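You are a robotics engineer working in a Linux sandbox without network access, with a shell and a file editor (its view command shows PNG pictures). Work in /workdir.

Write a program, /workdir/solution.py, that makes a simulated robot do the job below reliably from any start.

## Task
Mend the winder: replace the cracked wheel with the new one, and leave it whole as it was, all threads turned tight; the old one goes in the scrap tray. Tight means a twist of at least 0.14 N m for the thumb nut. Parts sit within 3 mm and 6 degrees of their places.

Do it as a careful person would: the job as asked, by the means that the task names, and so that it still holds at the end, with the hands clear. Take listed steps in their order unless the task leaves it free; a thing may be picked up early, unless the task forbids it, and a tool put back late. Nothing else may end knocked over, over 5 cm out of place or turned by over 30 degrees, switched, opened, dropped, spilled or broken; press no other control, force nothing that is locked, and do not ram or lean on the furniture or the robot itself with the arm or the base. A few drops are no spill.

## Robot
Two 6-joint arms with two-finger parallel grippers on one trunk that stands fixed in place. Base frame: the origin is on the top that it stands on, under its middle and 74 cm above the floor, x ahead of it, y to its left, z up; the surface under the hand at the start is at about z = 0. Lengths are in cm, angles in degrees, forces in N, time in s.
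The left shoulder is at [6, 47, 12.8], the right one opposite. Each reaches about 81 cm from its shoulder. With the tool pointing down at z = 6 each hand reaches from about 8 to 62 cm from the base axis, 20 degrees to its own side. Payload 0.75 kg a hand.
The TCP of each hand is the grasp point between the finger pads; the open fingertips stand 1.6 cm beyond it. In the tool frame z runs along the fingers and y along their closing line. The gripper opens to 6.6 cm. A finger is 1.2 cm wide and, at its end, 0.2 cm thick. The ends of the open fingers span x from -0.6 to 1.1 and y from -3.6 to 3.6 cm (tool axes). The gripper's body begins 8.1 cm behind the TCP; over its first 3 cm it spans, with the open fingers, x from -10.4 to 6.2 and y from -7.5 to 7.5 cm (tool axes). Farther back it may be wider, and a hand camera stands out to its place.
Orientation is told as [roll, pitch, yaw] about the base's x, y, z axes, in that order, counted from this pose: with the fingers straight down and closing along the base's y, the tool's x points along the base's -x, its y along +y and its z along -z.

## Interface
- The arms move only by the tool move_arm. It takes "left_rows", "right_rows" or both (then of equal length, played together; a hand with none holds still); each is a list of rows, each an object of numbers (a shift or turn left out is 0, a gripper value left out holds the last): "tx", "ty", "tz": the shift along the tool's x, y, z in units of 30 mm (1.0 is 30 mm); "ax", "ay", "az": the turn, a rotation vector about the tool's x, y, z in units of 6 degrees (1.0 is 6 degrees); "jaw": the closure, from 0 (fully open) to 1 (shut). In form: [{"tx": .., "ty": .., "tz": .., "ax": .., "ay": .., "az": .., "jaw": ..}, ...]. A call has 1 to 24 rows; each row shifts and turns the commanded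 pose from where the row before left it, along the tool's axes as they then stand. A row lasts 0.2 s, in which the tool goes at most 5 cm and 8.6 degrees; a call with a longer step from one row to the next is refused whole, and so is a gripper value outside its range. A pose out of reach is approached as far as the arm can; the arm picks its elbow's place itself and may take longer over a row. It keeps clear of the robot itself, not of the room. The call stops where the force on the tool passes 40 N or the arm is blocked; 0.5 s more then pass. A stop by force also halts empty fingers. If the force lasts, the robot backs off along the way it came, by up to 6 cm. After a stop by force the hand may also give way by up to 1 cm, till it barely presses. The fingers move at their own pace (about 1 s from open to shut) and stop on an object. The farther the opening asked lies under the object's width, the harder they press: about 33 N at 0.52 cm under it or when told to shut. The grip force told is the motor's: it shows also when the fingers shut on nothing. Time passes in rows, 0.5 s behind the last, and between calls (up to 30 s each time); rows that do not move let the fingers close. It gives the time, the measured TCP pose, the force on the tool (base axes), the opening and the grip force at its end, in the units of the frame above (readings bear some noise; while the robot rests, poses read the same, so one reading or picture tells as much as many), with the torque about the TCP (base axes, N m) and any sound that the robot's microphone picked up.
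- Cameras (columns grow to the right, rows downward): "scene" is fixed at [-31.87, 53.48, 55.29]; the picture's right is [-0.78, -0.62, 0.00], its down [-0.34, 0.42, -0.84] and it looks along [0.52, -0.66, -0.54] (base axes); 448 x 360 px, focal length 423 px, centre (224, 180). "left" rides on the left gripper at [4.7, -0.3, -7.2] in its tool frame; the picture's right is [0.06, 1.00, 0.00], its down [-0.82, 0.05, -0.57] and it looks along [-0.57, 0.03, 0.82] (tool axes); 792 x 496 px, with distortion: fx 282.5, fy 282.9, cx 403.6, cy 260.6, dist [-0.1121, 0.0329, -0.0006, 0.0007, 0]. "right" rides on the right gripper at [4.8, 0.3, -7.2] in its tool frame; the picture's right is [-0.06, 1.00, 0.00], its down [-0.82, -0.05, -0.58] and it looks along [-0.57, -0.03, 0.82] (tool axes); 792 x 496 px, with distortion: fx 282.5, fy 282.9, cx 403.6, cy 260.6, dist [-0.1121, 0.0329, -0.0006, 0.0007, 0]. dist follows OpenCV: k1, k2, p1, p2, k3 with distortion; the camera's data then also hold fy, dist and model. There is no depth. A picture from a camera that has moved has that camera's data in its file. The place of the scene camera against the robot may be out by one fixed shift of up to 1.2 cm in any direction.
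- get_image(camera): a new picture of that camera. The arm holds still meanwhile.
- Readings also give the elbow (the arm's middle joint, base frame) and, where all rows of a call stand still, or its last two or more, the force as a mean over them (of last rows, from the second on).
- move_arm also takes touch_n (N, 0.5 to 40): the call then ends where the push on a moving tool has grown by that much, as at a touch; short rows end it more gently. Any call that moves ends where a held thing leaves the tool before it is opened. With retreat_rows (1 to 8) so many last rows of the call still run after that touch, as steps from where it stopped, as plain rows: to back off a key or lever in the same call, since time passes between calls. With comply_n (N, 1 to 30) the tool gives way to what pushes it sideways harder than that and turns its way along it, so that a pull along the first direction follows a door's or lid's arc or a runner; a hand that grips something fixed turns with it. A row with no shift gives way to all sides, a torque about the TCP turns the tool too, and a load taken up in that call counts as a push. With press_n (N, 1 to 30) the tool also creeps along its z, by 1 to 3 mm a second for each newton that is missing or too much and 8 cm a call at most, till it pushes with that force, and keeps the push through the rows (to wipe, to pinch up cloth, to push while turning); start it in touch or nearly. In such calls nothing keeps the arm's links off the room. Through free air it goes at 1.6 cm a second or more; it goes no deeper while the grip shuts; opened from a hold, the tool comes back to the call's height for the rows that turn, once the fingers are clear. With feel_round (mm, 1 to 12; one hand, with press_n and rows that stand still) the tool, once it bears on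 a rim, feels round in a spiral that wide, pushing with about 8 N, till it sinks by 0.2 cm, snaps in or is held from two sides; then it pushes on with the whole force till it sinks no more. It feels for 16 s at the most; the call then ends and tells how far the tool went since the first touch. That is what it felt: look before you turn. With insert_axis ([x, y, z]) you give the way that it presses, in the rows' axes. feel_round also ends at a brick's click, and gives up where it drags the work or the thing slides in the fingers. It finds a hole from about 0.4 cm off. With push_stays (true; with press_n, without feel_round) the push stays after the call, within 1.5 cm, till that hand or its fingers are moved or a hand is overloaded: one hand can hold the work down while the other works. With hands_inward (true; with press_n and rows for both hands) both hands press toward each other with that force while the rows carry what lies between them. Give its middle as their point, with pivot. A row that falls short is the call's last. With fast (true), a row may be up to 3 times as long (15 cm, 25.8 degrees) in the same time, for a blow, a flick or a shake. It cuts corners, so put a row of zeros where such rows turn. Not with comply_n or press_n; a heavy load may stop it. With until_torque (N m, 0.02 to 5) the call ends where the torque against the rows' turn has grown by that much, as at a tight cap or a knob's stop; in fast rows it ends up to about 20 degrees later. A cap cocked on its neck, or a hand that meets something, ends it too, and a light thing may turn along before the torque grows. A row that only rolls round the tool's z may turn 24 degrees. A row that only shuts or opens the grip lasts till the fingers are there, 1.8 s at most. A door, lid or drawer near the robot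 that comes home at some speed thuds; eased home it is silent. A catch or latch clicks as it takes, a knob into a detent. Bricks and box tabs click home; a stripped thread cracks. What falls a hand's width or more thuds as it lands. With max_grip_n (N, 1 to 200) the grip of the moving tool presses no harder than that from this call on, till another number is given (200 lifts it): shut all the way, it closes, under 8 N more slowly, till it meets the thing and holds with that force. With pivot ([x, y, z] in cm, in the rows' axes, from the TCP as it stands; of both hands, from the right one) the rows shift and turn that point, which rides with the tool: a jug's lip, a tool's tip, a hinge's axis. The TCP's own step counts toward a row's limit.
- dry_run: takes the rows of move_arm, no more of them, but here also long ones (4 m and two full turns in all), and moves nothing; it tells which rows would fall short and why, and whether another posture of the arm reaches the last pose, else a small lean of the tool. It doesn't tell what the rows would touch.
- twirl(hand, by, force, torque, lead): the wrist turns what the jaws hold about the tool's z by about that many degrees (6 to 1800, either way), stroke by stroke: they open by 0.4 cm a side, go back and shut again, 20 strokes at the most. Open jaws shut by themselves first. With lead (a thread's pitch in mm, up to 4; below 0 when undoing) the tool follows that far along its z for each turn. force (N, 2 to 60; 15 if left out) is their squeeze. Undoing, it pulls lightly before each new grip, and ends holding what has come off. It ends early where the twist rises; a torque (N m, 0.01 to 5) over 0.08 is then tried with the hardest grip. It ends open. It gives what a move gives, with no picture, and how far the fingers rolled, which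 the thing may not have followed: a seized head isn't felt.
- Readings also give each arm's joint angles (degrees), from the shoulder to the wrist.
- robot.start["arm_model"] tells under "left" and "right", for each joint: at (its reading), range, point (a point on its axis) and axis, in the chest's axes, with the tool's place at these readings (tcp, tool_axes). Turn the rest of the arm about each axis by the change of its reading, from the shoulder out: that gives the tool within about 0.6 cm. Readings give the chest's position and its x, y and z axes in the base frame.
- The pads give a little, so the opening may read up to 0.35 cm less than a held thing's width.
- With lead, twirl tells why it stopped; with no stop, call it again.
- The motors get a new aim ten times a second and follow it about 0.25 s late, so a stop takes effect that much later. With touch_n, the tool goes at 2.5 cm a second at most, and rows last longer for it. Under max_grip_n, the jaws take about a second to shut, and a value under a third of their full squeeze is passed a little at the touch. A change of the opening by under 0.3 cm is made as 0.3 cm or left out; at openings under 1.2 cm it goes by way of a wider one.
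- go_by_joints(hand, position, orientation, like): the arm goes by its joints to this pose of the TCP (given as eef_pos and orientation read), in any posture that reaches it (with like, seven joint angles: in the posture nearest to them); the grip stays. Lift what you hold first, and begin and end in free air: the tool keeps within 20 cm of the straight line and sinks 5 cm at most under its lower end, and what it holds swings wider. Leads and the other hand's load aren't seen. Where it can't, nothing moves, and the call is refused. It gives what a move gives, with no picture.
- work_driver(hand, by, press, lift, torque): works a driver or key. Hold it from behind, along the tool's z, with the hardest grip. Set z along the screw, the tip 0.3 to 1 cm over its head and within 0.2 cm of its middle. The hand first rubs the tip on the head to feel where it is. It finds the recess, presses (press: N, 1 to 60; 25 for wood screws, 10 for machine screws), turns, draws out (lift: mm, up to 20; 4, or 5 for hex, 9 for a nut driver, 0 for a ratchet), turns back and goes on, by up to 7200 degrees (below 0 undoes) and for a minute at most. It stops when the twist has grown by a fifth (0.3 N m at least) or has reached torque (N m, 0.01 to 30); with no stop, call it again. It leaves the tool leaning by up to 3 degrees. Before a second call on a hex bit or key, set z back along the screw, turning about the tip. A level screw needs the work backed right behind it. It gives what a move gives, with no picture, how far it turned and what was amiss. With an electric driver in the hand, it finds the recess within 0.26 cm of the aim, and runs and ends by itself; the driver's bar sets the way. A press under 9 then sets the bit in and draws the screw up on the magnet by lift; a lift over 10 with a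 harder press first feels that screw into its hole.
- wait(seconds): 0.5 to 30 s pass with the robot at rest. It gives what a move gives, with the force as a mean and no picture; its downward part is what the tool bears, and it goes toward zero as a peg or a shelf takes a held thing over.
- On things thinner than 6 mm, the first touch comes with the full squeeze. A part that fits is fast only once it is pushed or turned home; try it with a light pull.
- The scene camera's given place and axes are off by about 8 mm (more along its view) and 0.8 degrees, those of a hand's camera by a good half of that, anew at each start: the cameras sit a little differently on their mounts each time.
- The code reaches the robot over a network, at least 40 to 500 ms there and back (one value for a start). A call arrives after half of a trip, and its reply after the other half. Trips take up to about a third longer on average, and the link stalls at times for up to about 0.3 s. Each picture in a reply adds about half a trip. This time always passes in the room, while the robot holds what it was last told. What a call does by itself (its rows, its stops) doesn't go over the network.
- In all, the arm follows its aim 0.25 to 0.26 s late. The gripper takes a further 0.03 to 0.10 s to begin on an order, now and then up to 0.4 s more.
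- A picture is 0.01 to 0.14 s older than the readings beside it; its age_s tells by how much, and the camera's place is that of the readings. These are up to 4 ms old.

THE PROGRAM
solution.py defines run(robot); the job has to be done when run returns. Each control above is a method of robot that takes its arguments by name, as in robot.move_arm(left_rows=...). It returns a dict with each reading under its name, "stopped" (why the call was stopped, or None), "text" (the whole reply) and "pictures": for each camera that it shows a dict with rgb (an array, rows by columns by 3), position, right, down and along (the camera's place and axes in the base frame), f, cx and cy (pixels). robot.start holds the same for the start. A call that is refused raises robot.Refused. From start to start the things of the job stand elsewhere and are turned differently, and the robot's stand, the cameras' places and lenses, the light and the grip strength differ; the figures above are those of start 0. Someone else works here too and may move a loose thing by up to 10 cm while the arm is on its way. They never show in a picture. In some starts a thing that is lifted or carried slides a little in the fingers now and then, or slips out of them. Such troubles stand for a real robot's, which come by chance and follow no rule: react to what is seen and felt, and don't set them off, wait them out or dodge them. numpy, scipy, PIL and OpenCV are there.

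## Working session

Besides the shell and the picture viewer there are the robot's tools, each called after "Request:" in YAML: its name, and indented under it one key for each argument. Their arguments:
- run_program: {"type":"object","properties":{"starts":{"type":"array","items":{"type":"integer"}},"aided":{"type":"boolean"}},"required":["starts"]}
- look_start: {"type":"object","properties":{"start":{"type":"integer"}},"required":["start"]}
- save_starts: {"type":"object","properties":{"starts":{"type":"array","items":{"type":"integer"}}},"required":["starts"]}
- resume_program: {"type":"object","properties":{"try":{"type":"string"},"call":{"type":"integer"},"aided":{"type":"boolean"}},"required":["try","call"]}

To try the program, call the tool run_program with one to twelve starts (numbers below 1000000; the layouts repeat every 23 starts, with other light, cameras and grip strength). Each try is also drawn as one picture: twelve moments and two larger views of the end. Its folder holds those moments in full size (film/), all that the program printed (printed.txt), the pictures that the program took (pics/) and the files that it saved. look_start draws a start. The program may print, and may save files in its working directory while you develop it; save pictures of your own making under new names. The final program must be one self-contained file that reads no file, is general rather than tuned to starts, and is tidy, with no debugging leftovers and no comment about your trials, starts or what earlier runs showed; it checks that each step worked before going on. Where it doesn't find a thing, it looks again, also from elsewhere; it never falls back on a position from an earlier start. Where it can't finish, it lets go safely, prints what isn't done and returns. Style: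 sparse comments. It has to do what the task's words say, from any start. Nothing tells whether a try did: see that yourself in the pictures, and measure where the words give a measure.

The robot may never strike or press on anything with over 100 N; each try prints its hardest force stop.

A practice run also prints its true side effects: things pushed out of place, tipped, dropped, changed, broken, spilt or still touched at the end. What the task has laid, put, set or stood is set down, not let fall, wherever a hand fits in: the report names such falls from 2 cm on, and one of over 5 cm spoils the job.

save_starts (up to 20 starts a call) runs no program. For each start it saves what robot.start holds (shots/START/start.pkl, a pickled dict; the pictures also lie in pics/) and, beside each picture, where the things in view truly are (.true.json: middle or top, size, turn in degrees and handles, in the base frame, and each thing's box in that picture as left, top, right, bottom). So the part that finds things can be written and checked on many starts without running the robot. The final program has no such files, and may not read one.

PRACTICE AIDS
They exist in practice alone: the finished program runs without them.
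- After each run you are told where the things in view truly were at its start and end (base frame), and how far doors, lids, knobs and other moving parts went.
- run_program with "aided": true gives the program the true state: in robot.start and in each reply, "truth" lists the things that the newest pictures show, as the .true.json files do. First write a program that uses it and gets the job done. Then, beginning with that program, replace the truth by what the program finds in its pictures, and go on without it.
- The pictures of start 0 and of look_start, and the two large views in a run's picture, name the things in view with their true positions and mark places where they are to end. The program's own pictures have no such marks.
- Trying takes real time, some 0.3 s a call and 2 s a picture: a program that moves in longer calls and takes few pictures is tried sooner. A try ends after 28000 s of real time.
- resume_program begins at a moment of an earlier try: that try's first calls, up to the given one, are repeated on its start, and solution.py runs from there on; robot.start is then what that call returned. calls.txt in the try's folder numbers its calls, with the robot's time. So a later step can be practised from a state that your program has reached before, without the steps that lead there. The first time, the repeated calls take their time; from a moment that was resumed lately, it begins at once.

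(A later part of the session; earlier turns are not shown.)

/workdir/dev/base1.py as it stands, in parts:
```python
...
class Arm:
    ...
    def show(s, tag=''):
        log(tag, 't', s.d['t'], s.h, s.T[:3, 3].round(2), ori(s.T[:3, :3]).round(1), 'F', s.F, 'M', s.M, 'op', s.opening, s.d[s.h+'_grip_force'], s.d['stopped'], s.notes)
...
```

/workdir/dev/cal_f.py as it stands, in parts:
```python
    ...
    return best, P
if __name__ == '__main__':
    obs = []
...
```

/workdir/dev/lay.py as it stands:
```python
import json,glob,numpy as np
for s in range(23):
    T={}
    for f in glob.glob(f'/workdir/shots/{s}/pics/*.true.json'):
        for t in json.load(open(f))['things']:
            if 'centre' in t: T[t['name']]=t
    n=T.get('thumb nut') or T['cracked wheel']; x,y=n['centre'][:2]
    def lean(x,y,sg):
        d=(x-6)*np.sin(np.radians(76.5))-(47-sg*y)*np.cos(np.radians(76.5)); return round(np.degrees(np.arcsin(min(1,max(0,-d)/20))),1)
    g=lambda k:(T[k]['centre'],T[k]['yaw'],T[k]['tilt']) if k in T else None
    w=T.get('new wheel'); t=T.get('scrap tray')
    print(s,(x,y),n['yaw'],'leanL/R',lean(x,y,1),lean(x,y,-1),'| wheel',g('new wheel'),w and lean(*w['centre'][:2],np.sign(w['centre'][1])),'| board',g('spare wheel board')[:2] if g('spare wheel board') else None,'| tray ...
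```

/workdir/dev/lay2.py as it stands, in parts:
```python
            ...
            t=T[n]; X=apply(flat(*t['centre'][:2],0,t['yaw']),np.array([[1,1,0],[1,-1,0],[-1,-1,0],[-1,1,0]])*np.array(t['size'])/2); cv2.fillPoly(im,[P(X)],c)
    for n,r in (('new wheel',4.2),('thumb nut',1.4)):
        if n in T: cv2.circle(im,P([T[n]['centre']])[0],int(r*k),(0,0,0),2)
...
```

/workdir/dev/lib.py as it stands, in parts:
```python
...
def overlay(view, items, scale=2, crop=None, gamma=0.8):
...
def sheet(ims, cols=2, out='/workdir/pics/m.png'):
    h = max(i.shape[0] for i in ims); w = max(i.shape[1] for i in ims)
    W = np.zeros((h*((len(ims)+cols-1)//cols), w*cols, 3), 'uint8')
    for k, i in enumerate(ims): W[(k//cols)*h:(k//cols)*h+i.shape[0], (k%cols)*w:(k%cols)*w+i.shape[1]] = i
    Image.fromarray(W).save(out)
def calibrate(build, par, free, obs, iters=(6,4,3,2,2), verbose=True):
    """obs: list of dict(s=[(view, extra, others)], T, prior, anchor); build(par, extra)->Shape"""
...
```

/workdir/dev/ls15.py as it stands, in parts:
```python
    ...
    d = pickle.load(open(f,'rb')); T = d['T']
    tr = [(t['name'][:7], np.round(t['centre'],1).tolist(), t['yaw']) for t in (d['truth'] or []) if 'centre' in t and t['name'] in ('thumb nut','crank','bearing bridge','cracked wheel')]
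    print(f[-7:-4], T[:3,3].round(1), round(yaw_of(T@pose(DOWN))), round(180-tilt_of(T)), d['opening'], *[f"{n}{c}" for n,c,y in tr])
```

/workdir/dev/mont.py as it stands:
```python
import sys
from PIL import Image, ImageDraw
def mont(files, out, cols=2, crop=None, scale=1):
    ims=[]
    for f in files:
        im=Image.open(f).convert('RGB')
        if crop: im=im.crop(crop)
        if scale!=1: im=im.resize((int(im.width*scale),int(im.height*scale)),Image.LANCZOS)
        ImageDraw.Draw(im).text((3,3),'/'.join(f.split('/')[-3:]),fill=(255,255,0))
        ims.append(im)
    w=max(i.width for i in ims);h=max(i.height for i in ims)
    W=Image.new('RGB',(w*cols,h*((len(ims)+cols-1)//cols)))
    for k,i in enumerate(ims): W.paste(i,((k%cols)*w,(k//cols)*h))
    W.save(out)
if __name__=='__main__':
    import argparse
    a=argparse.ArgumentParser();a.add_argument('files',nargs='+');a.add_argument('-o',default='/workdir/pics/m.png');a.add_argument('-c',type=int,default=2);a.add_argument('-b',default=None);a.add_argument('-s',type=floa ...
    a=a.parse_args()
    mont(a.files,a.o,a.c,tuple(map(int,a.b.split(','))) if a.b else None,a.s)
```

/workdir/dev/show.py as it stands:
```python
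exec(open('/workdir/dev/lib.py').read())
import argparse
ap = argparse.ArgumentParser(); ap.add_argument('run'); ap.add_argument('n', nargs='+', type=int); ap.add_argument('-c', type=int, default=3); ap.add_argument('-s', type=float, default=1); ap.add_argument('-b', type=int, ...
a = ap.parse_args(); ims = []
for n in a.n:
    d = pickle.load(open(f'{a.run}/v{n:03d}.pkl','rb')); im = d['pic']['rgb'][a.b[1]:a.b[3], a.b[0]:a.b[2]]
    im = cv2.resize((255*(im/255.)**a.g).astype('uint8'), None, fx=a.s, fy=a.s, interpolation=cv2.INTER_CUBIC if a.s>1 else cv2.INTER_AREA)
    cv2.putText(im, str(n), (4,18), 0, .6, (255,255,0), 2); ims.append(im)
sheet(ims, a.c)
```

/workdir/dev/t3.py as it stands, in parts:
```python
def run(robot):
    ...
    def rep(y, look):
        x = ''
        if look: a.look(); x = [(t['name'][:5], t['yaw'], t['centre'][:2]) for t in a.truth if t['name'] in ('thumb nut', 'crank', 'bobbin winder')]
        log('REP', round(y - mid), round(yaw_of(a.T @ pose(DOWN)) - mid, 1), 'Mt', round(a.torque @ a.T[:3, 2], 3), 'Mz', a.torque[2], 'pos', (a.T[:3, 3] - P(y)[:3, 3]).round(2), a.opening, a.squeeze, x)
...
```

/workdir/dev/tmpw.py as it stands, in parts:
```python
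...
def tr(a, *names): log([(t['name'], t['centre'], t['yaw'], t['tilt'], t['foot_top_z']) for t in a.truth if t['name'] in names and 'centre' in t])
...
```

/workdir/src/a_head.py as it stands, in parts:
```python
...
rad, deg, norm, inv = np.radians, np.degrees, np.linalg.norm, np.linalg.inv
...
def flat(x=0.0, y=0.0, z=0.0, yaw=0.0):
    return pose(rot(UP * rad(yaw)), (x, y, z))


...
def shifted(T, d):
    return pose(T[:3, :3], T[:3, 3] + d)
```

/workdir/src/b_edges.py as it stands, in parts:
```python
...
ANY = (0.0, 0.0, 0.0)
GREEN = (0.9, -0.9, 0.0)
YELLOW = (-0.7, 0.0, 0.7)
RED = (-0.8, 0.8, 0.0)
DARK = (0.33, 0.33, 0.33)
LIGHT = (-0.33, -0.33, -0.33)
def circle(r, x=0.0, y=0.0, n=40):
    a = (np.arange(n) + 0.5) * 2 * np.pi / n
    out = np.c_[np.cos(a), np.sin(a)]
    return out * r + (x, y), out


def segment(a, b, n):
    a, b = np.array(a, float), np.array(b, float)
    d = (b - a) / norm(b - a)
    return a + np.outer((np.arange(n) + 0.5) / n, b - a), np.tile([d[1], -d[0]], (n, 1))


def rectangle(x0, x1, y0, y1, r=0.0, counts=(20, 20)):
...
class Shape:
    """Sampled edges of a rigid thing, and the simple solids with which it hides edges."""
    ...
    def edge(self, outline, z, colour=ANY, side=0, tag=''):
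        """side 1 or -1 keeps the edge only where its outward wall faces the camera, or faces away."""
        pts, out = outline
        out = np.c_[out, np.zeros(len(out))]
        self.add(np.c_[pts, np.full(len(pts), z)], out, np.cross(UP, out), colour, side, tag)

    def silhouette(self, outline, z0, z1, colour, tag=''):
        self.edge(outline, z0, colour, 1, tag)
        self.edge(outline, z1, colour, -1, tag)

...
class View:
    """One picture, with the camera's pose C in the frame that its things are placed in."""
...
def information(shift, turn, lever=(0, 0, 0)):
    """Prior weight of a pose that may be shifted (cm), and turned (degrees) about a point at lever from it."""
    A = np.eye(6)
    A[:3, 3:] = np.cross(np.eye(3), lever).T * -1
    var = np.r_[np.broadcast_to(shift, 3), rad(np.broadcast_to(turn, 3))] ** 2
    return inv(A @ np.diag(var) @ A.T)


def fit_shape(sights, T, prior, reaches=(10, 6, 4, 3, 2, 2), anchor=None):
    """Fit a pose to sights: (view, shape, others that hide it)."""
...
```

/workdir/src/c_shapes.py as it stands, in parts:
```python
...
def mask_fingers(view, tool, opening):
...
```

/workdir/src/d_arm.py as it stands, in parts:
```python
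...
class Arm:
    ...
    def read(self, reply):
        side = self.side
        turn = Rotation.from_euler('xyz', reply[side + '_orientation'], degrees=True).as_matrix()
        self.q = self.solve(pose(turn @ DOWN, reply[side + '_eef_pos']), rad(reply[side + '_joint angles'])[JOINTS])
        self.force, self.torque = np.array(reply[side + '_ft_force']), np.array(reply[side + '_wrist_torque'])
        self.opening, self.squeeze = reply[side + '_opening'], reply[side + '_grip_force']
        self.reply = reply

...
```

View /workdir/pics/m1.png

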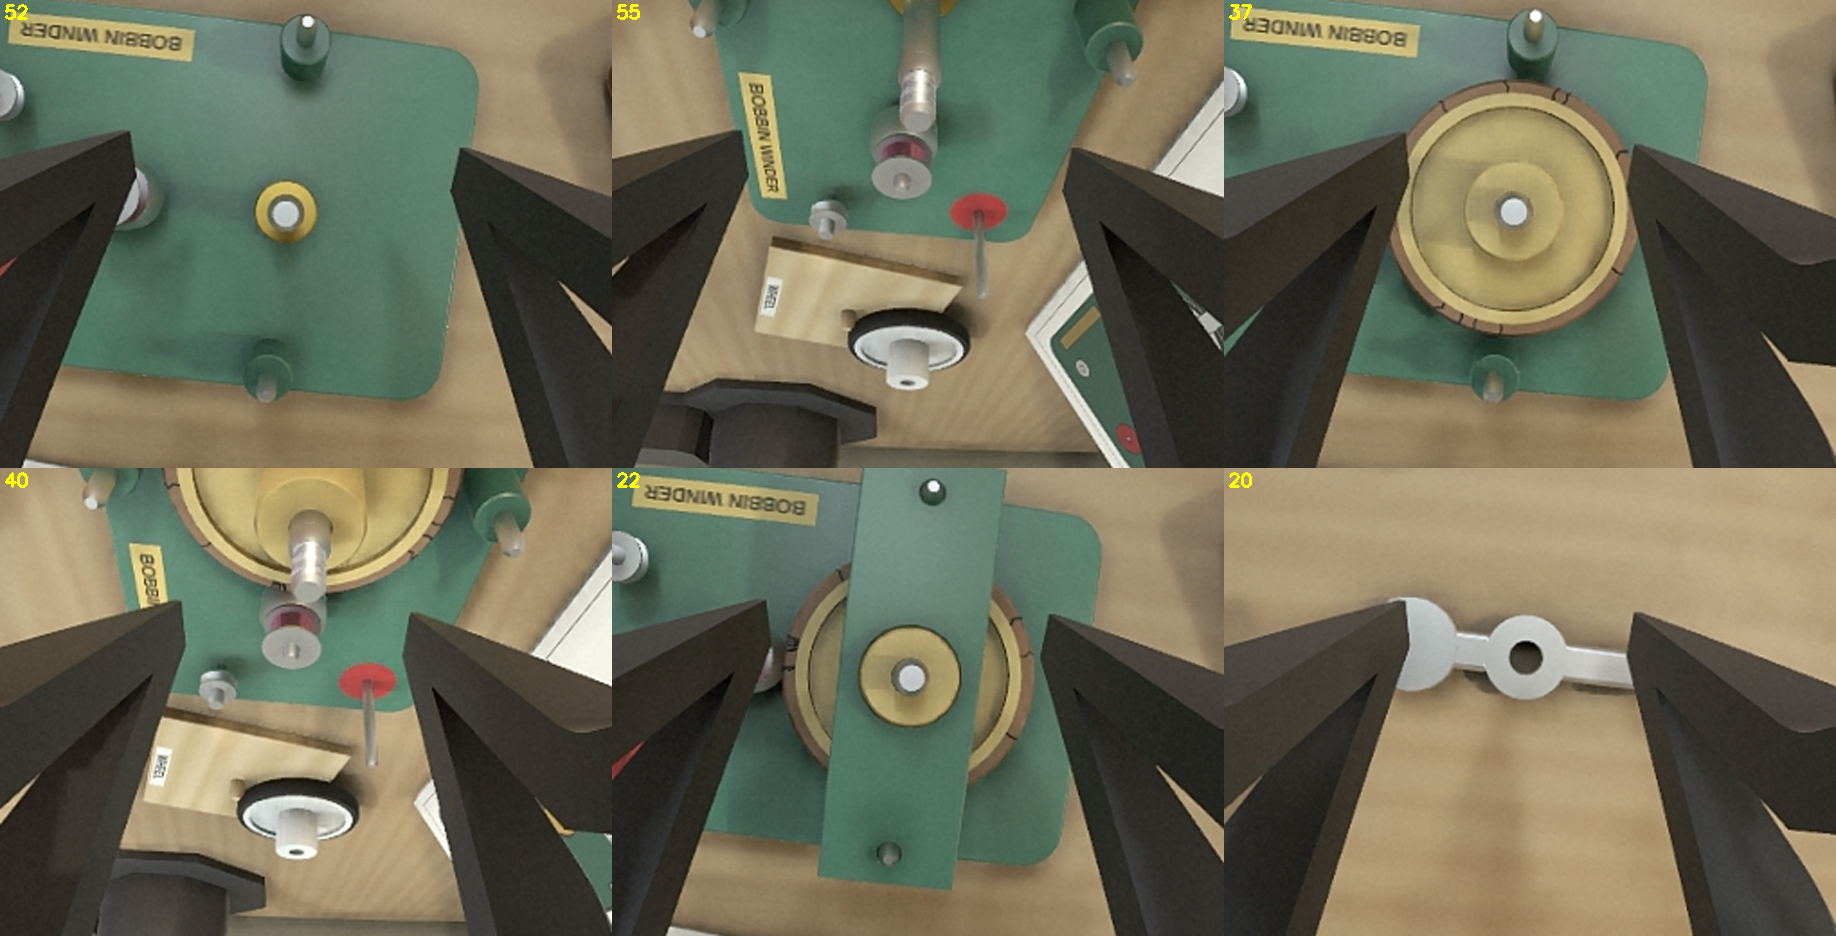

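```bash
cd /workdir; cat > dev/cal_p.py <<'E'
exec(open('/workdir/dev/lib.py').read())
def merge(items):
    S = Shape()
    for s, z in items:
        S.P = np.vstack([S.P, s.P + (0, 0, z)])
        for k in ('out', 'along', 'colour'): setattr(S, k, np.vstack([getattr(S, k), getattr(s, k)]))
        S.side, S.tag = np.r_[S.side, s.side], np.r_[S.tag, s.tag]
        S.boxes += [(a + (0, 0, z), b + (0, 0, z)) for a, b in s.boxes]; S.cylinders += [(x, y, r, a + z, b + z) for x, y, r, a, b in s.cylinders]
    return S
def base(p):
    S = Shape()
    S.silhouette(rectangle(-6.48, 12.48, -6.58, 6.58, 1.43, (36, 26)), 0, p['z1'], GREEN)
    S.edge(rectangle(p['l0'], p['l1'], p['l2'], p['l3'], 0, (14, 3)), p['zl'], YELLOW)
    S.edge(circle(p['rr'], p['rx'], p['ry'], 20), p['zr'], RED)
    S.edge(circle(p['tr'], p['tx'], p['ty'], 12), p['tz'], ANY, -1)
    S.edge(circle(p['br'], p['bx'], 0, 16), p['bz'], ANY, -1)
    for s in (-1, 1):
        S.edge(circle(p['pr'], 0, s*p['py'], 8), p['pz'], LIGHT)
        S.edge(circle(p['qr'], 0, s*p['py'], 12), 3.6, ANY)
        S.cylinders += [(0, s*5.4, .75, 1.4, 3.55), (0, s*5.4, .3, 3.5, 4.9)]
    S.edge(circle(p['ar'], n=10), p['az'], LIGHT)
    S.silhouette(circle(p['wa'], n=20), p['wa0'], 1.8, YELLOW)
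    S.cylinders += [(0,0,.5,1.8,7.4), (5.43,0,1,1,4.2), (10.2,3.8,.25,1.4,6.5), (10,-2.8,.8,1.4,2.85)]
    return S
def wheel(p, new=False):
    S = Shape()
    S.edge(circle(p['wr'], n=60), p['wz'], DARK if new else ANY, -1)
    S.edge(circle(p['wrb'], n=60), p['wzb'], DARK if new else ANY, 1)
    S.edge(circle(p['wr2'], n=60), p['wz2'], LIGHT)
    S.edge(circle(p['wr3'], n=40), p['wz3'], DARK)
    S.edge(circle(p['hr'], n=32), p['hz'], ANY)
    S.edge(circle(p['hb'], n=16), p['hz'], DARK)
    S.cylinders += [(0,0,4.1,.2,.8), (0,0,1.36,0,3.4)]
    return S
def bridge(p):
    S = Shape()
    S.silhouette(rectangle(-p['gx'], p['gx'], -p['gy'], p['gy'], 0, (8, 24)), p['g0'], p['g1'], ANY)
    S.edge(circle(p['gr'], n=32), p['g1'], ANY)
    for s in (-1, 1): S.edge(circle(p['gh'], 0, s*p['py'], 10), p['g1'], DARK)
    S.boxes += [(np.array([-2.05,-6.35,0]), np.array([2.05,-1.5,.95])), (np.array([-2.05,1.5,0]), np.array([2.05,6.35,.95])), (np.array([-2.05,-1.5,0]), np.array([-1.5,1.5,.95])), (np.array([1.5,-1.5,0]), np.array([2.05,1.5,.95]))]
    return S
def crank(p):
    S = Shape()
    c = circle(p['kr'], n=32); keep = abs(c[1][:, 1]) > .45
    S.edge((c[0][keep], c[1][keep]), p['kz'], ANY)
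    S.edge(circle(p['kh'], n=16), p['kz'], DARK)
    c = circle(p['cr'], p['cx'], 0, 32); keep = c[1][:, 0] > -.9
    S.edge((c[0][keep], c[1][keep]), p['cz'], ANY)
    for a, b, n in (((-4.8, -p['kw']), (-1.4, -p['kw']), 12), ((-1.4, p['kw']), (-4.8, p['kw']), 12)):
        S.silhouette(segment(a, b, n), p['k0'], p['k1'], ANY)
    S.edge(circle(p['er'], p['ex'], 0, 12), p['ez'], ANY, -1)
    S.boxes += [(np.array([-6,-.5,.1]), np.array([3,.5,.6]))]
    S.cylinders += [(0,0,1.25,0,.9), (3.6,0,1.43,0,.9), (-5.4,0,.7,.7,3.6)]
    return S
def nut(p):
    S = Shape()
    S.edge(circle(p['nr'], n=32), p['nz'], ANY, -1)
    S.edge(circle(p['nb'], n=32), p['n0'], ANY, 1)
    S.edge(circle(p['nh'], n=16), p['nz'], DARK)
    S.cylinders += [(0,0,1.33,0,1.45)]
    return S
par = dict(z1=1.3, l0=3.891, l1=10.509, l2=-5.952, l3=-4.835, zl=1.436, rr=1.299, rx=10.196, ry=3.806, zr=1.428, tr=.799, tx=9.992, ty=-2.794, tz=2.932, br=1.034, bx=5.431, bz=4.282, pr=.145, py=5.39, pz=5.133, qr=.8, ar=.29, az=7.699, wa=1.1, wa0=1.4,
  wr=4.2, wz=.97, wrb=4.2, wzb=.4, wr2=3.7, wz2=1.25, wr3=3.29, wz3=1.25, hr=1.4, hz=3.45, hb=.55, gx=2.1, gy=6.4, g0=0, g1=1., gr=1.5, gh=.35,
  kr=1.3, kz=1., kh=.5, cr=1.47, cx=3.585, cz=.96, kw=.55, k0=.1, k1=.7, er=.45, ex=-5.4, ez=3.75, nr=1.343, nz=1.5, nb=1.4, n0=.05, nh=.44)
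SEAT = [(wheel, 1.8), (bridge, 3.6), (crank, 5.3), (nut, 6.3)]
def build(p, e):
    if isinstance(e, int): return merge([(base(p), 0)] + [(f(p), z) for f, z in SEAT[:e]])
    return dict(nut=nut, crank=crank, bridge=bridge, wheel=wheel, new=lambda p: wheel(p, True))[e](p)
NAMES = {'thumb nut': ('nut', .75), 'crank': ('crank', 1.9), 'bearing bridge': ('bridge', .5), 'cracked wheel': ('wheel', 1.72), 'new wheel': ('new', 1.72)}
def part_pose(t):
    T = flat(*t['centre'][:2], t['centre'][2] - NAMES[t['name']][1], t['yaw'])
    return T @ flat(.55) if t['name'] == 'crank' else T
def vw(d):
    v = View(d['pic'], d['T'] @ d['mount']); mask_fingers(v, d['T'], d['opening']); return v
if __name__ == '__main__':
    obs = []
    for st in (0, 19):
        for f in sorted(glob.glob(f'/workdir/runs/015_start{st}/v*.pkl')):
            d = pickle.load(open(f, 'rb')); v = vw(d); tr = {t['name']: t for t in d['truth'] if 'centre' in t}
            n = int(f[-7:-4]); lever = lambda W: d['T'][:3, 3] - W[:3, 3]
            w = tr.get('bobbin winder')
            if w:
                W = flat(*w['centre'][:2], 0, w['yaw']) @ flat(-3)
                level = sum(k in tr and norm(part_pose(tr[k])[:3, 3] - W[:3, 3] - (0, 0, z)) < .25 for k, z in (('cracked wheel', 1.8), ('bearing bridge', 3.6), ('crank', 5.3), ('thumb nut', 6.3)))
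                if norm(lever(W)[:2]) < 3 and d['opening'] > 4.15:
                    P = information(.5, 1.5, lever(W)); r = fit_shape([(v, build(par, level), [])], W, P)
                    obs.append(dict(s=[(v, level, [])], T=r.T, prior=P, anchor=W, n=(st, n, level), sup=r.support)); continue
            for k, t in tr.items():
                if k in NAMES:
                    W = part_pose(t)
                    if norm(lever(W)[:2]) < 3 and (W[2, 3] < .3 or (norm(lever(W)) < 4 and W[2, 3] > 7.4) or norm(W[:2, 3] - (18, 0)) > 20):
                        P = information(.5, 2, lever(W)); e = NAMES[k][0]
                        r = max((fit_shape([(v, build(par, e), [])], shifted(W, (a, b, 0)), P, (14, 10, 6, 4, 3, 2), W) for a in (-.4, 0, .4) for b in (-.4, 0, .4)), key=lambda f: f.count)
                        obs.append(dict(s=[(v, e, [])], T=r.T, prior=P, anchor=W, n=(st, n, e), sup=r.support))
    print([(o['n'], round(float(o['sup']), 2)) for o in obs])
    free = [k for k in par if k not in ('nr', 'kr', 'gx', 'wr')]
    calibrate(build, par, free, obs, (6, 6, 4, 4, 3, 2, 2, 2))
    pickle.dump(par, open('/workdir/dev/ppar.pkl', 'wb'))
    pick = [o for o in obs if o['n'][:2] in [(0, 3), (0, 7), (0, 14), (0, 17), (0, 30), (0, 33), (0, 46), (0, 49), (0, 10), (0, 23), (0, 38), (0, 53)]]
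    sheet([overlay(o['s'][0][0], [(build(par, o['s'][0][1]), o['T'])], 1.6, (220,0,600,330)) for o in pick], 3)
E
time python dev/cal_p.py
```

```text
Traceback (most recent call last):
  File "/workdir/dev/cal_p.py", line 86, in <module>
    P = information(.5, 1.5, lever(W)); r = fit_shape([(v, build(par, level), [])], W, P)
                                                           ~~~~~^^^^^^^^^^^^
  File "/workdir/dev/cal_p.py", line 68, in build
    return dict(nut=nut, crank=crank, bridge=bridge, wheel=wheel, new=lambda p: wheel(p, True))[e](p)
           ~~~~~~~~~~~~~~~~~~~~~~~~~~~~~~~~~~~~~~~~~~~~~~~~~~~~~~~~~~~~~~~~~~~~~~~~~~~~~~~~~~~~^^^
KeyError: np.int64(4)

real	0m0.794s
user	0m0.762s
sys	0m0.092s
```

View /workdir/pics/m.png

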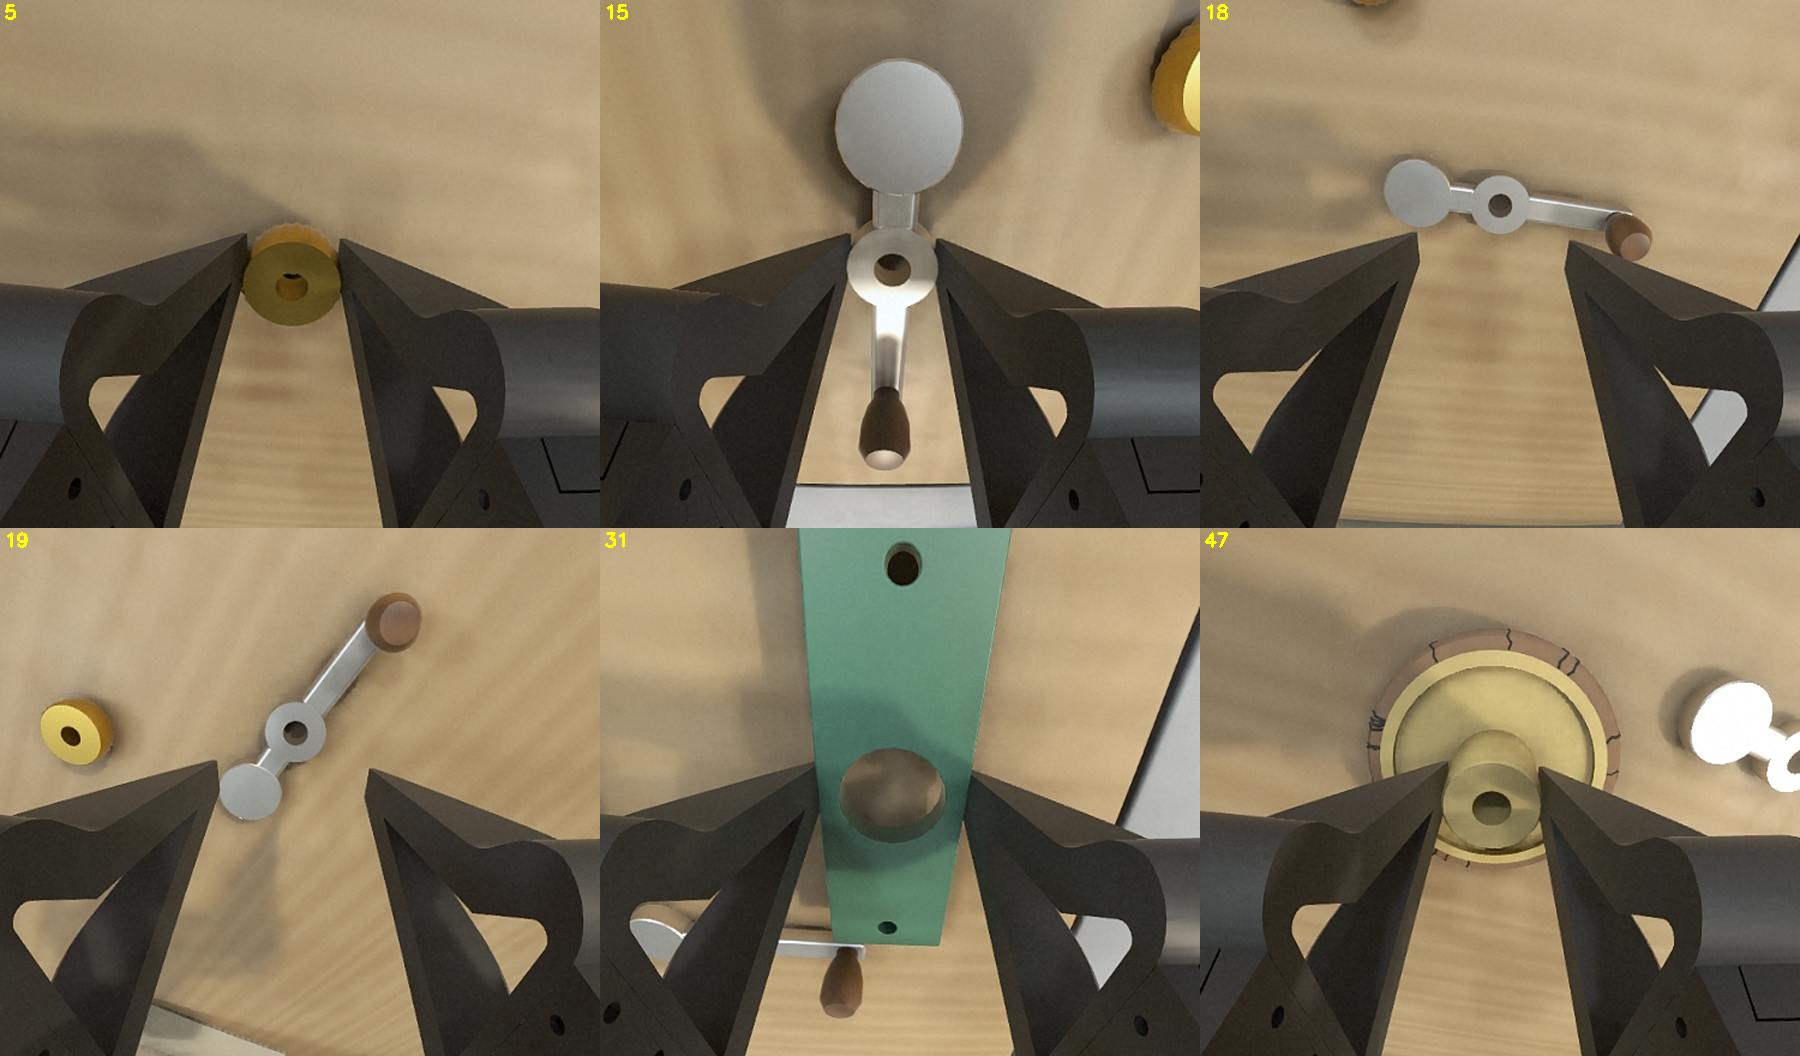

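```bash
cd /workdir; sed -i 's/if isinstance(e, int): return/if not isinstance(e, str): return/; s/level = sum(k in tr/level = sum(1 if k in tr/; s/(0, 0, z)) < .25 for k, z/(0, 0, z)) < .25 else 0 for k, z/' dev/cal_p.py; time python dev/cal_p.py
```

```text
[((0, 1, 4), 0.27), ((0, 3, 'nut'), 0.85), ((0, 4, 'nut'), 0.88), ((0, 5, 'nut'), 0.8), ((0, 6, 'nut'), 0.83), ((0, 7, 'nut'), 0.73), ((0, 8, 'nut'), 0.94), ((0, 9, 3), 0.88), ((0, 10, 3), 0.91), ((0, 11, 3), 0.82), ((0, 13, 'crank'), 0.81), ((0, 14, 'crank'), 0.84), ((0, 15, 'crank'), 0.81), ((0, 16, 'crank'), 0.83), ((0, 17, 'crank'), 0.91), ((0, 18, 'crank'), 0.95), ((0, 19, 'crank'), 0.83), ((0, 20, 'crank'), 0.98), ((0, 21, 2), 0.93), ((0, 22, 2), 0.86), ((0, 23, 2), 0.93), ((0, 24, 2), 0.91), ((0, 25, 2), 0.89), ((0, 26, 2), 0.84), ((0, 29, 'bridge'), 0.9), ((0, 30, 'bridge'), 0.82), ((0, 31, 'bridge'), 0.95), ((0, 32, 'bridge'), 0.95), ((0, 33, 'bridge'), 0.98), ((0, 34, 'bridge'), 1.0), ((0, 35, 'bridge'), 0.89), ((0, 36, 1), 0.9), ((0, 37, 1), 0.85), ((0, 38, 1), 0.92), ((0, 39, 1), 0.91), ((0, 40, 1), 0.91), ((0, 41, 1), 0.89), ((0, 42, 1), 0.85), ((0, 45, 'wheel'), 0.87), ((0, 46, 'wheel'), 0.89), ((0, 47, 'wheel'), 0.87), ((0, 48, 'wheel'), 0.87), ((0, 49, 'wheel'), 0.83), ((0, 50, 0), 0.93), ((0, 51, 0), 0.89), ((0, 52, 0), 0.93), ((0, 53, 0), 0.92), ((0, 54, 0), 0.94), ((0, 55, 0), 0.91), ((0, 56, 0), 0.92), ((19, 1, 4), 0.3), ((19, 3, 'nut'), 0.82), ((19, 4, 'nut'), 0.85), ((19, 5, 'nut'), 0.72), ((19, 6, 'nut'), 0.8), ((19, 7, 'nut'), 0.72), ((19, 8, 'nut'), 0.89), ((19, 9, 3), 0.85), ((19, 10, 3), 0.85), ((19, 11, 3), 0.79), ((19, 13, 'crank'), 0.72), ((19, 14, 'crank'), 0.72), ((19, 15, 'crank'), 0.81), ((19, 16, 'crank'), 0.83), ((19, 17, 'crank'), 0.97), ((19, 18, 'crank'), 0.85), ((19, 19, 'crank'),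 0.9), ((19, 20, 'crank'), 0.99), ((19, 21, 2), 0.91), ((19, 22, 2), 0.82), ((19, 23, 2), 0.89), ((19, 24, 2), 0.91), ((19, 25, 2), 0.85), ((19, 26, 2), 0.81), ((19, 29, 'bridge'), 0.92), ((19, 30, 'bridge'), 0.9), ((19, 31, 'bridge'), 0.99), ((19, 32, 'bridge'), 0.95), ((19, 33, 'bridge'), 0.95), ((19, 34, 'bridge'), 0.98), ((19, 35, 'bridge'), 0.93), ((19, 36, 1), 0.89), ((19, 37, 1), 0.88), ((19, 38, 1), 0.88), ((19, 39, 1), 0.9), ((19, 40, 1), 0.9), ((19, 41, 1), 0.89), ((19, 42, 1), 0.86), ((19, 45, 'wheel'), 0.88), ((19, 46, 'wheel'), 0.86), ((19, 47, 'wheel'), 0.81), ((19, 48, 'wheel'), 0.79), ((19, 49, 'wheel'), 0.82), ((19, 50, 0), 0.91), ((19, 51, 0), 0.91), ((19, 52, 0), 0.96), ((19, 53, 0), 0.88), ((19, 54, 0), 0.94), ((19, 55, 0), 0.93), ((19, 56, 0), 0.91)]
mad 0.153 18783
z1=1.403(0.010), l0=3.899(0.006), l1=10.509(0.014), l2=-5.959(0.004), l3=-4.848(0.003), zl=1.525(0.018), rr=1.297(0.004), rx=10.201(0.016), ry=3.800(0.011), zr=1.529(0.026), tr=0.799(0.007), tx=9.997(0.021), ty=-2.803(0.006), tz=3.013(0.030), br=1.026(0.005), bx=5.455(0.006), bz=4.351(0.018), pr=0.149(0.002), py=5.420(0.003), pz=5.184(0.010), qr=0.778(0.003), ar=0.298(0.003), az=7.713(0.012), wa=1.082(0.005), wa0=1.678(0.056), wz=1.045(0.011), wrb=4.198(0.005), wzb=0.409(0.071), wr2=3.705(0.002), wz2=1.310(0.011), wr3=3.301(0.002), wz3=1.305(0.011), hr=1.362(0.003), hz=3.511(0.012), hb=0.535(0.002), gy=6.414(0.004), g0=0.144(0.027), g1=1.060(0.011), gr=1.505(0.002), gh=0.384(0.002), kz=1.074(0.015), kh=0.528(0.003), cr=1.484(0.003), cx=3.593(0.006), cz=0.984(0.018), kw=0.568(0.004), k0=1.020(0.037), k1=0.934(0.037), er=0.602(0.009), ex=-5.331(0.020), ez=3.741(0.027), nz=1.408(0.062), nb=1.366(0.015), n0=0.298(0.078), nh=0.440(0.003)
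real	0m29.615s
user	0m35.310s
sys	0m0.775s
```

View /workdir/pics/m.png

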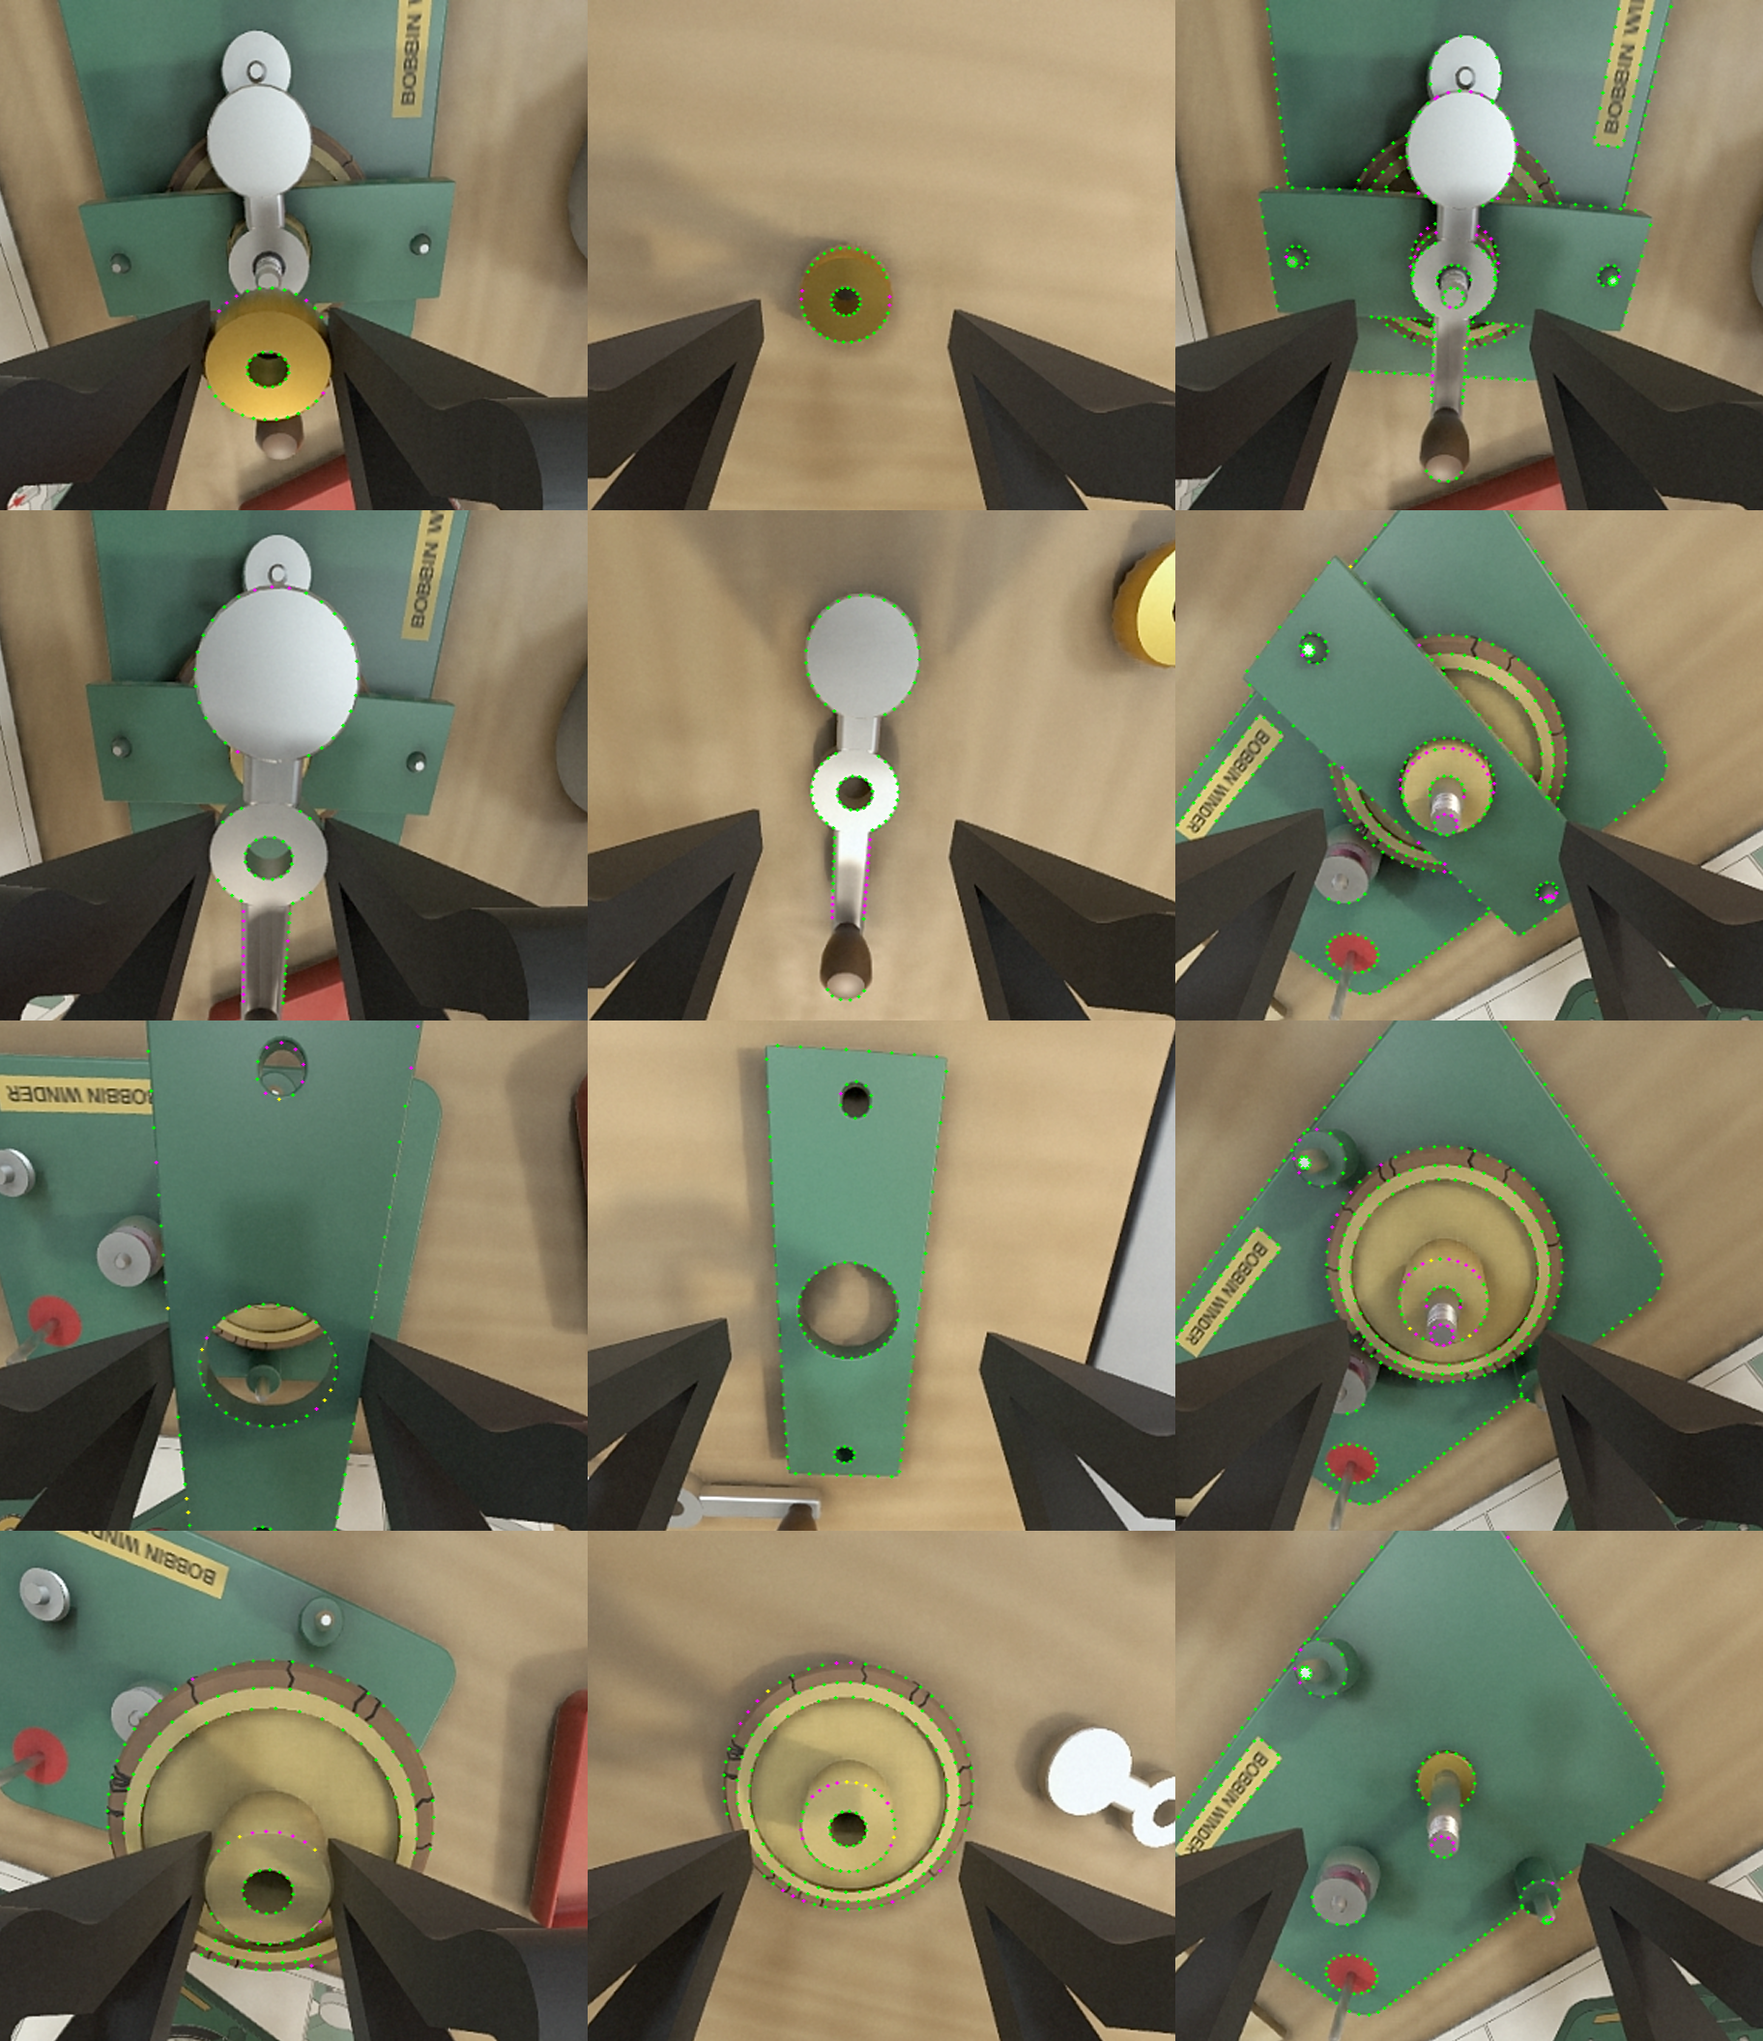

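```bash
cd /workdir
python dev/mont.py shots/0/pics/000_scene.png shots/9/pics/000_scene.png shots/4/pics/000_scene.png shots/13/pics/000_scene.png shots/17/pics/000_scene.png shots/21/pics/000_scene.png -c 3 -s 1.4; python dev/lay.py
```

```text
0 (18.4, 0.5) -94.0 leanL/R 0.0 0.0 | wheel ([18.9, -24.2, 2.5], -16.0, 0) 0.0 | board ([14.9, -21.3, 1.0], -106.0) | tray [14.7, 21.3] 0.0
1 (15.4, 5.5) -101.0 leanL/R 1.6 9.0 | wheel ([18.9, -15.8, 2.5], 39.0, 0) 0.0 | board ([13.1, -19.2, 1.0], -99.0) | tray [15.4, 24.7] 0.0
2 (19.4, 1.1) -108.0 leanL/R 0.0 0.0 | wheel ([13.3, -30.4, 2.5], 159.0, 0) 0.0 | board ([18.5, -31.2, 1.0], -106.0) | tray [17.1, 20.5] 0.0
3 (19.7, 0.8) -126.0 leanL/R 0.0 0.0 | wheel ([16.5, -33.0, 2.4], -142.0, 10) 0.0 | board ([20.1, -26.0, 1.0], -75.0) | tray [21.9, 21.5] 0.0
4 (12.8, 3.2) -86.0 leanL/R 10.4 14.8 | wheel ([15.0, -24.4, 2.5], 163.0, 0) 0.0 | board ([19.5, -22.8, 1.0], -102.0) | tray [17.9, 27.9] 0.0
5 (17.2, 6.0) -85.0 leanL/R 0.0 4.2 | wheel ([19.1, -24.7, 2.5], -63.0, 0) 0.0 | board ([15.7, -18.8, 1.0], -103.0) | tray [14.1, 25.7] 0.0
6 (23.7, -4.3) -100.0 leanL/R 0.0 0.0 | wheel ([23.9, -28.9, 2.5], 33.0, 0) 0.0 | board ([19.5, -30.3, 1.0], -95.0) | tray [13.1, 14.5] 2.0
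7 (16.2, -5.3) -72.0 leanL/R 6.6 0.0 | wheel ([14.5, -34.2, 2.4], 77.0, 9) 0.0 | board ([21.5, -28.8, 1.0], -95.0) | tray [21.1, 16.1] 0.0
8 (19.3, 1.1) -92.0 leanL/R 0.0 0.0 | wheel ([16.8, -27.9, 2.5], 121.0, 0) 0.0 | board ([17.1, -21.8, 1.0], -64.0) | tray [8.6, 21.7] 9.7
9 (16.0, -5.5) 105.0 leanL/R 7.3 0.0 | wheel ([0.2, 26.0, 2.4], -1.0, 10) 31.8 | board ([6.0, 20.8, 1.0], 84.0) | tray [6.1, -24.5] 14.9
10 (13.8, 2.5) -80.0 leanL/R 8.1 11.5 | wheel ([13.2, -28.0, 2.4], -59.0, 10) 0.0 | board ([20.2, -30.9, 1.0], -81.0) | tray [21.8, 20.5] 0.0
11 (15.1, 3.5) -86.0 leanL/R 3.7 8.5 | wheel ([12.8, -21.0, 2.2], -130.0, 7) 0.0 | board ([18.5, -27.4, 1.0], -121.0) | tray [16.4, 24.6] 0.0
12 (24.4, -1.0) -105.0 leanL/R 0.0 0.0 | wheel ([21.2, -25.5, 2.5], 72.0, 0) 0.0 | board ([23.0, -30.5, 1.0], -105.0) | tray [13.9, 17.1] 0.0
13 (14.9, -1.1) -64.0 leanL/R 7.4 5.9 | wheel ([10.5, -26.7, 2.5], 148.0, 0) 1.0 | board ([15.7, -26.2, 1.0], -87.0) | tray [9.7, 27.5] 2.7
14 (21.5, 7.4) -86.0 leanL/R 0.0 0.0 | wheel ([18.6, -16.7, 2.4], 118.0, 9) 0.0 | board ([17.1, -23.2, 1.0], -109.0) | tray [15.0, 25.0] 0.0
15 (17.0, -4.4) -58.0 leanL/R 3.7 0.0 | wheel ([25.6, -33.5, 1.7], 24.0, 0) 0.0 | board ([14.1, -28.4, 1.0], -78.0) | tray [15.7, 22.8] 0.0
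16 (16.7, -2.0) -92.0 leanL/R 3.0 0.3 | wheel ([26.2, -27.0, 2.4], 34.0, 10) 0.0 | board ([20.2, -25.3, 1.0], -100.0) | tray [16.1, 22.2] 0.0
17 (14.5, 1.4) -75.0 leanL/R 6.8 8.7 | wheel ([26.4, -33.9, 2.5], -132.0, 0) 0.0 | board ([21.8, -32.7, 1.0], -75.0) | tray [19.2, 19.4] 0.0
18 (15.7, -1.2) -41.0 leanL/R 5.2 3.6 | wheel ([19.3, -27.1, 2.5], -50.0, 0) 0.0 | board ([23.8, -23.8, 1.0], -64.0) | tray [20.4, 18.7] 0.0
19 (18.3, -1.3) -80.0 leanL/R 0.0 0.0 | wheel ([19.9, -27.0, 2.5], -56.0, 0) 0.0 | board ([15.5, -25.3, 1.0], -70.0) | tray [11.5, 15.8] 5.6
20 (14.6, -0.3) -68.0 leanL/R 7.7 7.3 | wheel ([13.7, -31.9, 2.5], 44.0, 0) 0.0 | board ([17.2, -25.7, 1.0], -72.0) | tray [12.3, 22.4] 0.0
21 (18.0, 2.3) -81.0 leanL/R 0.0 0.0 | wheel ([20.7, -22.4, 2.3], -164.0, 8) 0.0 | board ([13.7, -24.3, 1.0], -64.0) | tray [15.1, 27.2] 0.0
22 (15.0, -1.7) -58.0 leanL/R 7.5 5.2 | wheel ([24.6, -27.5, 2.5], -15.0, 0) 0.0 | board ([19.8, -26.0, 1.0], -102.0) | tray [14.5, 16.8] 0.0
```

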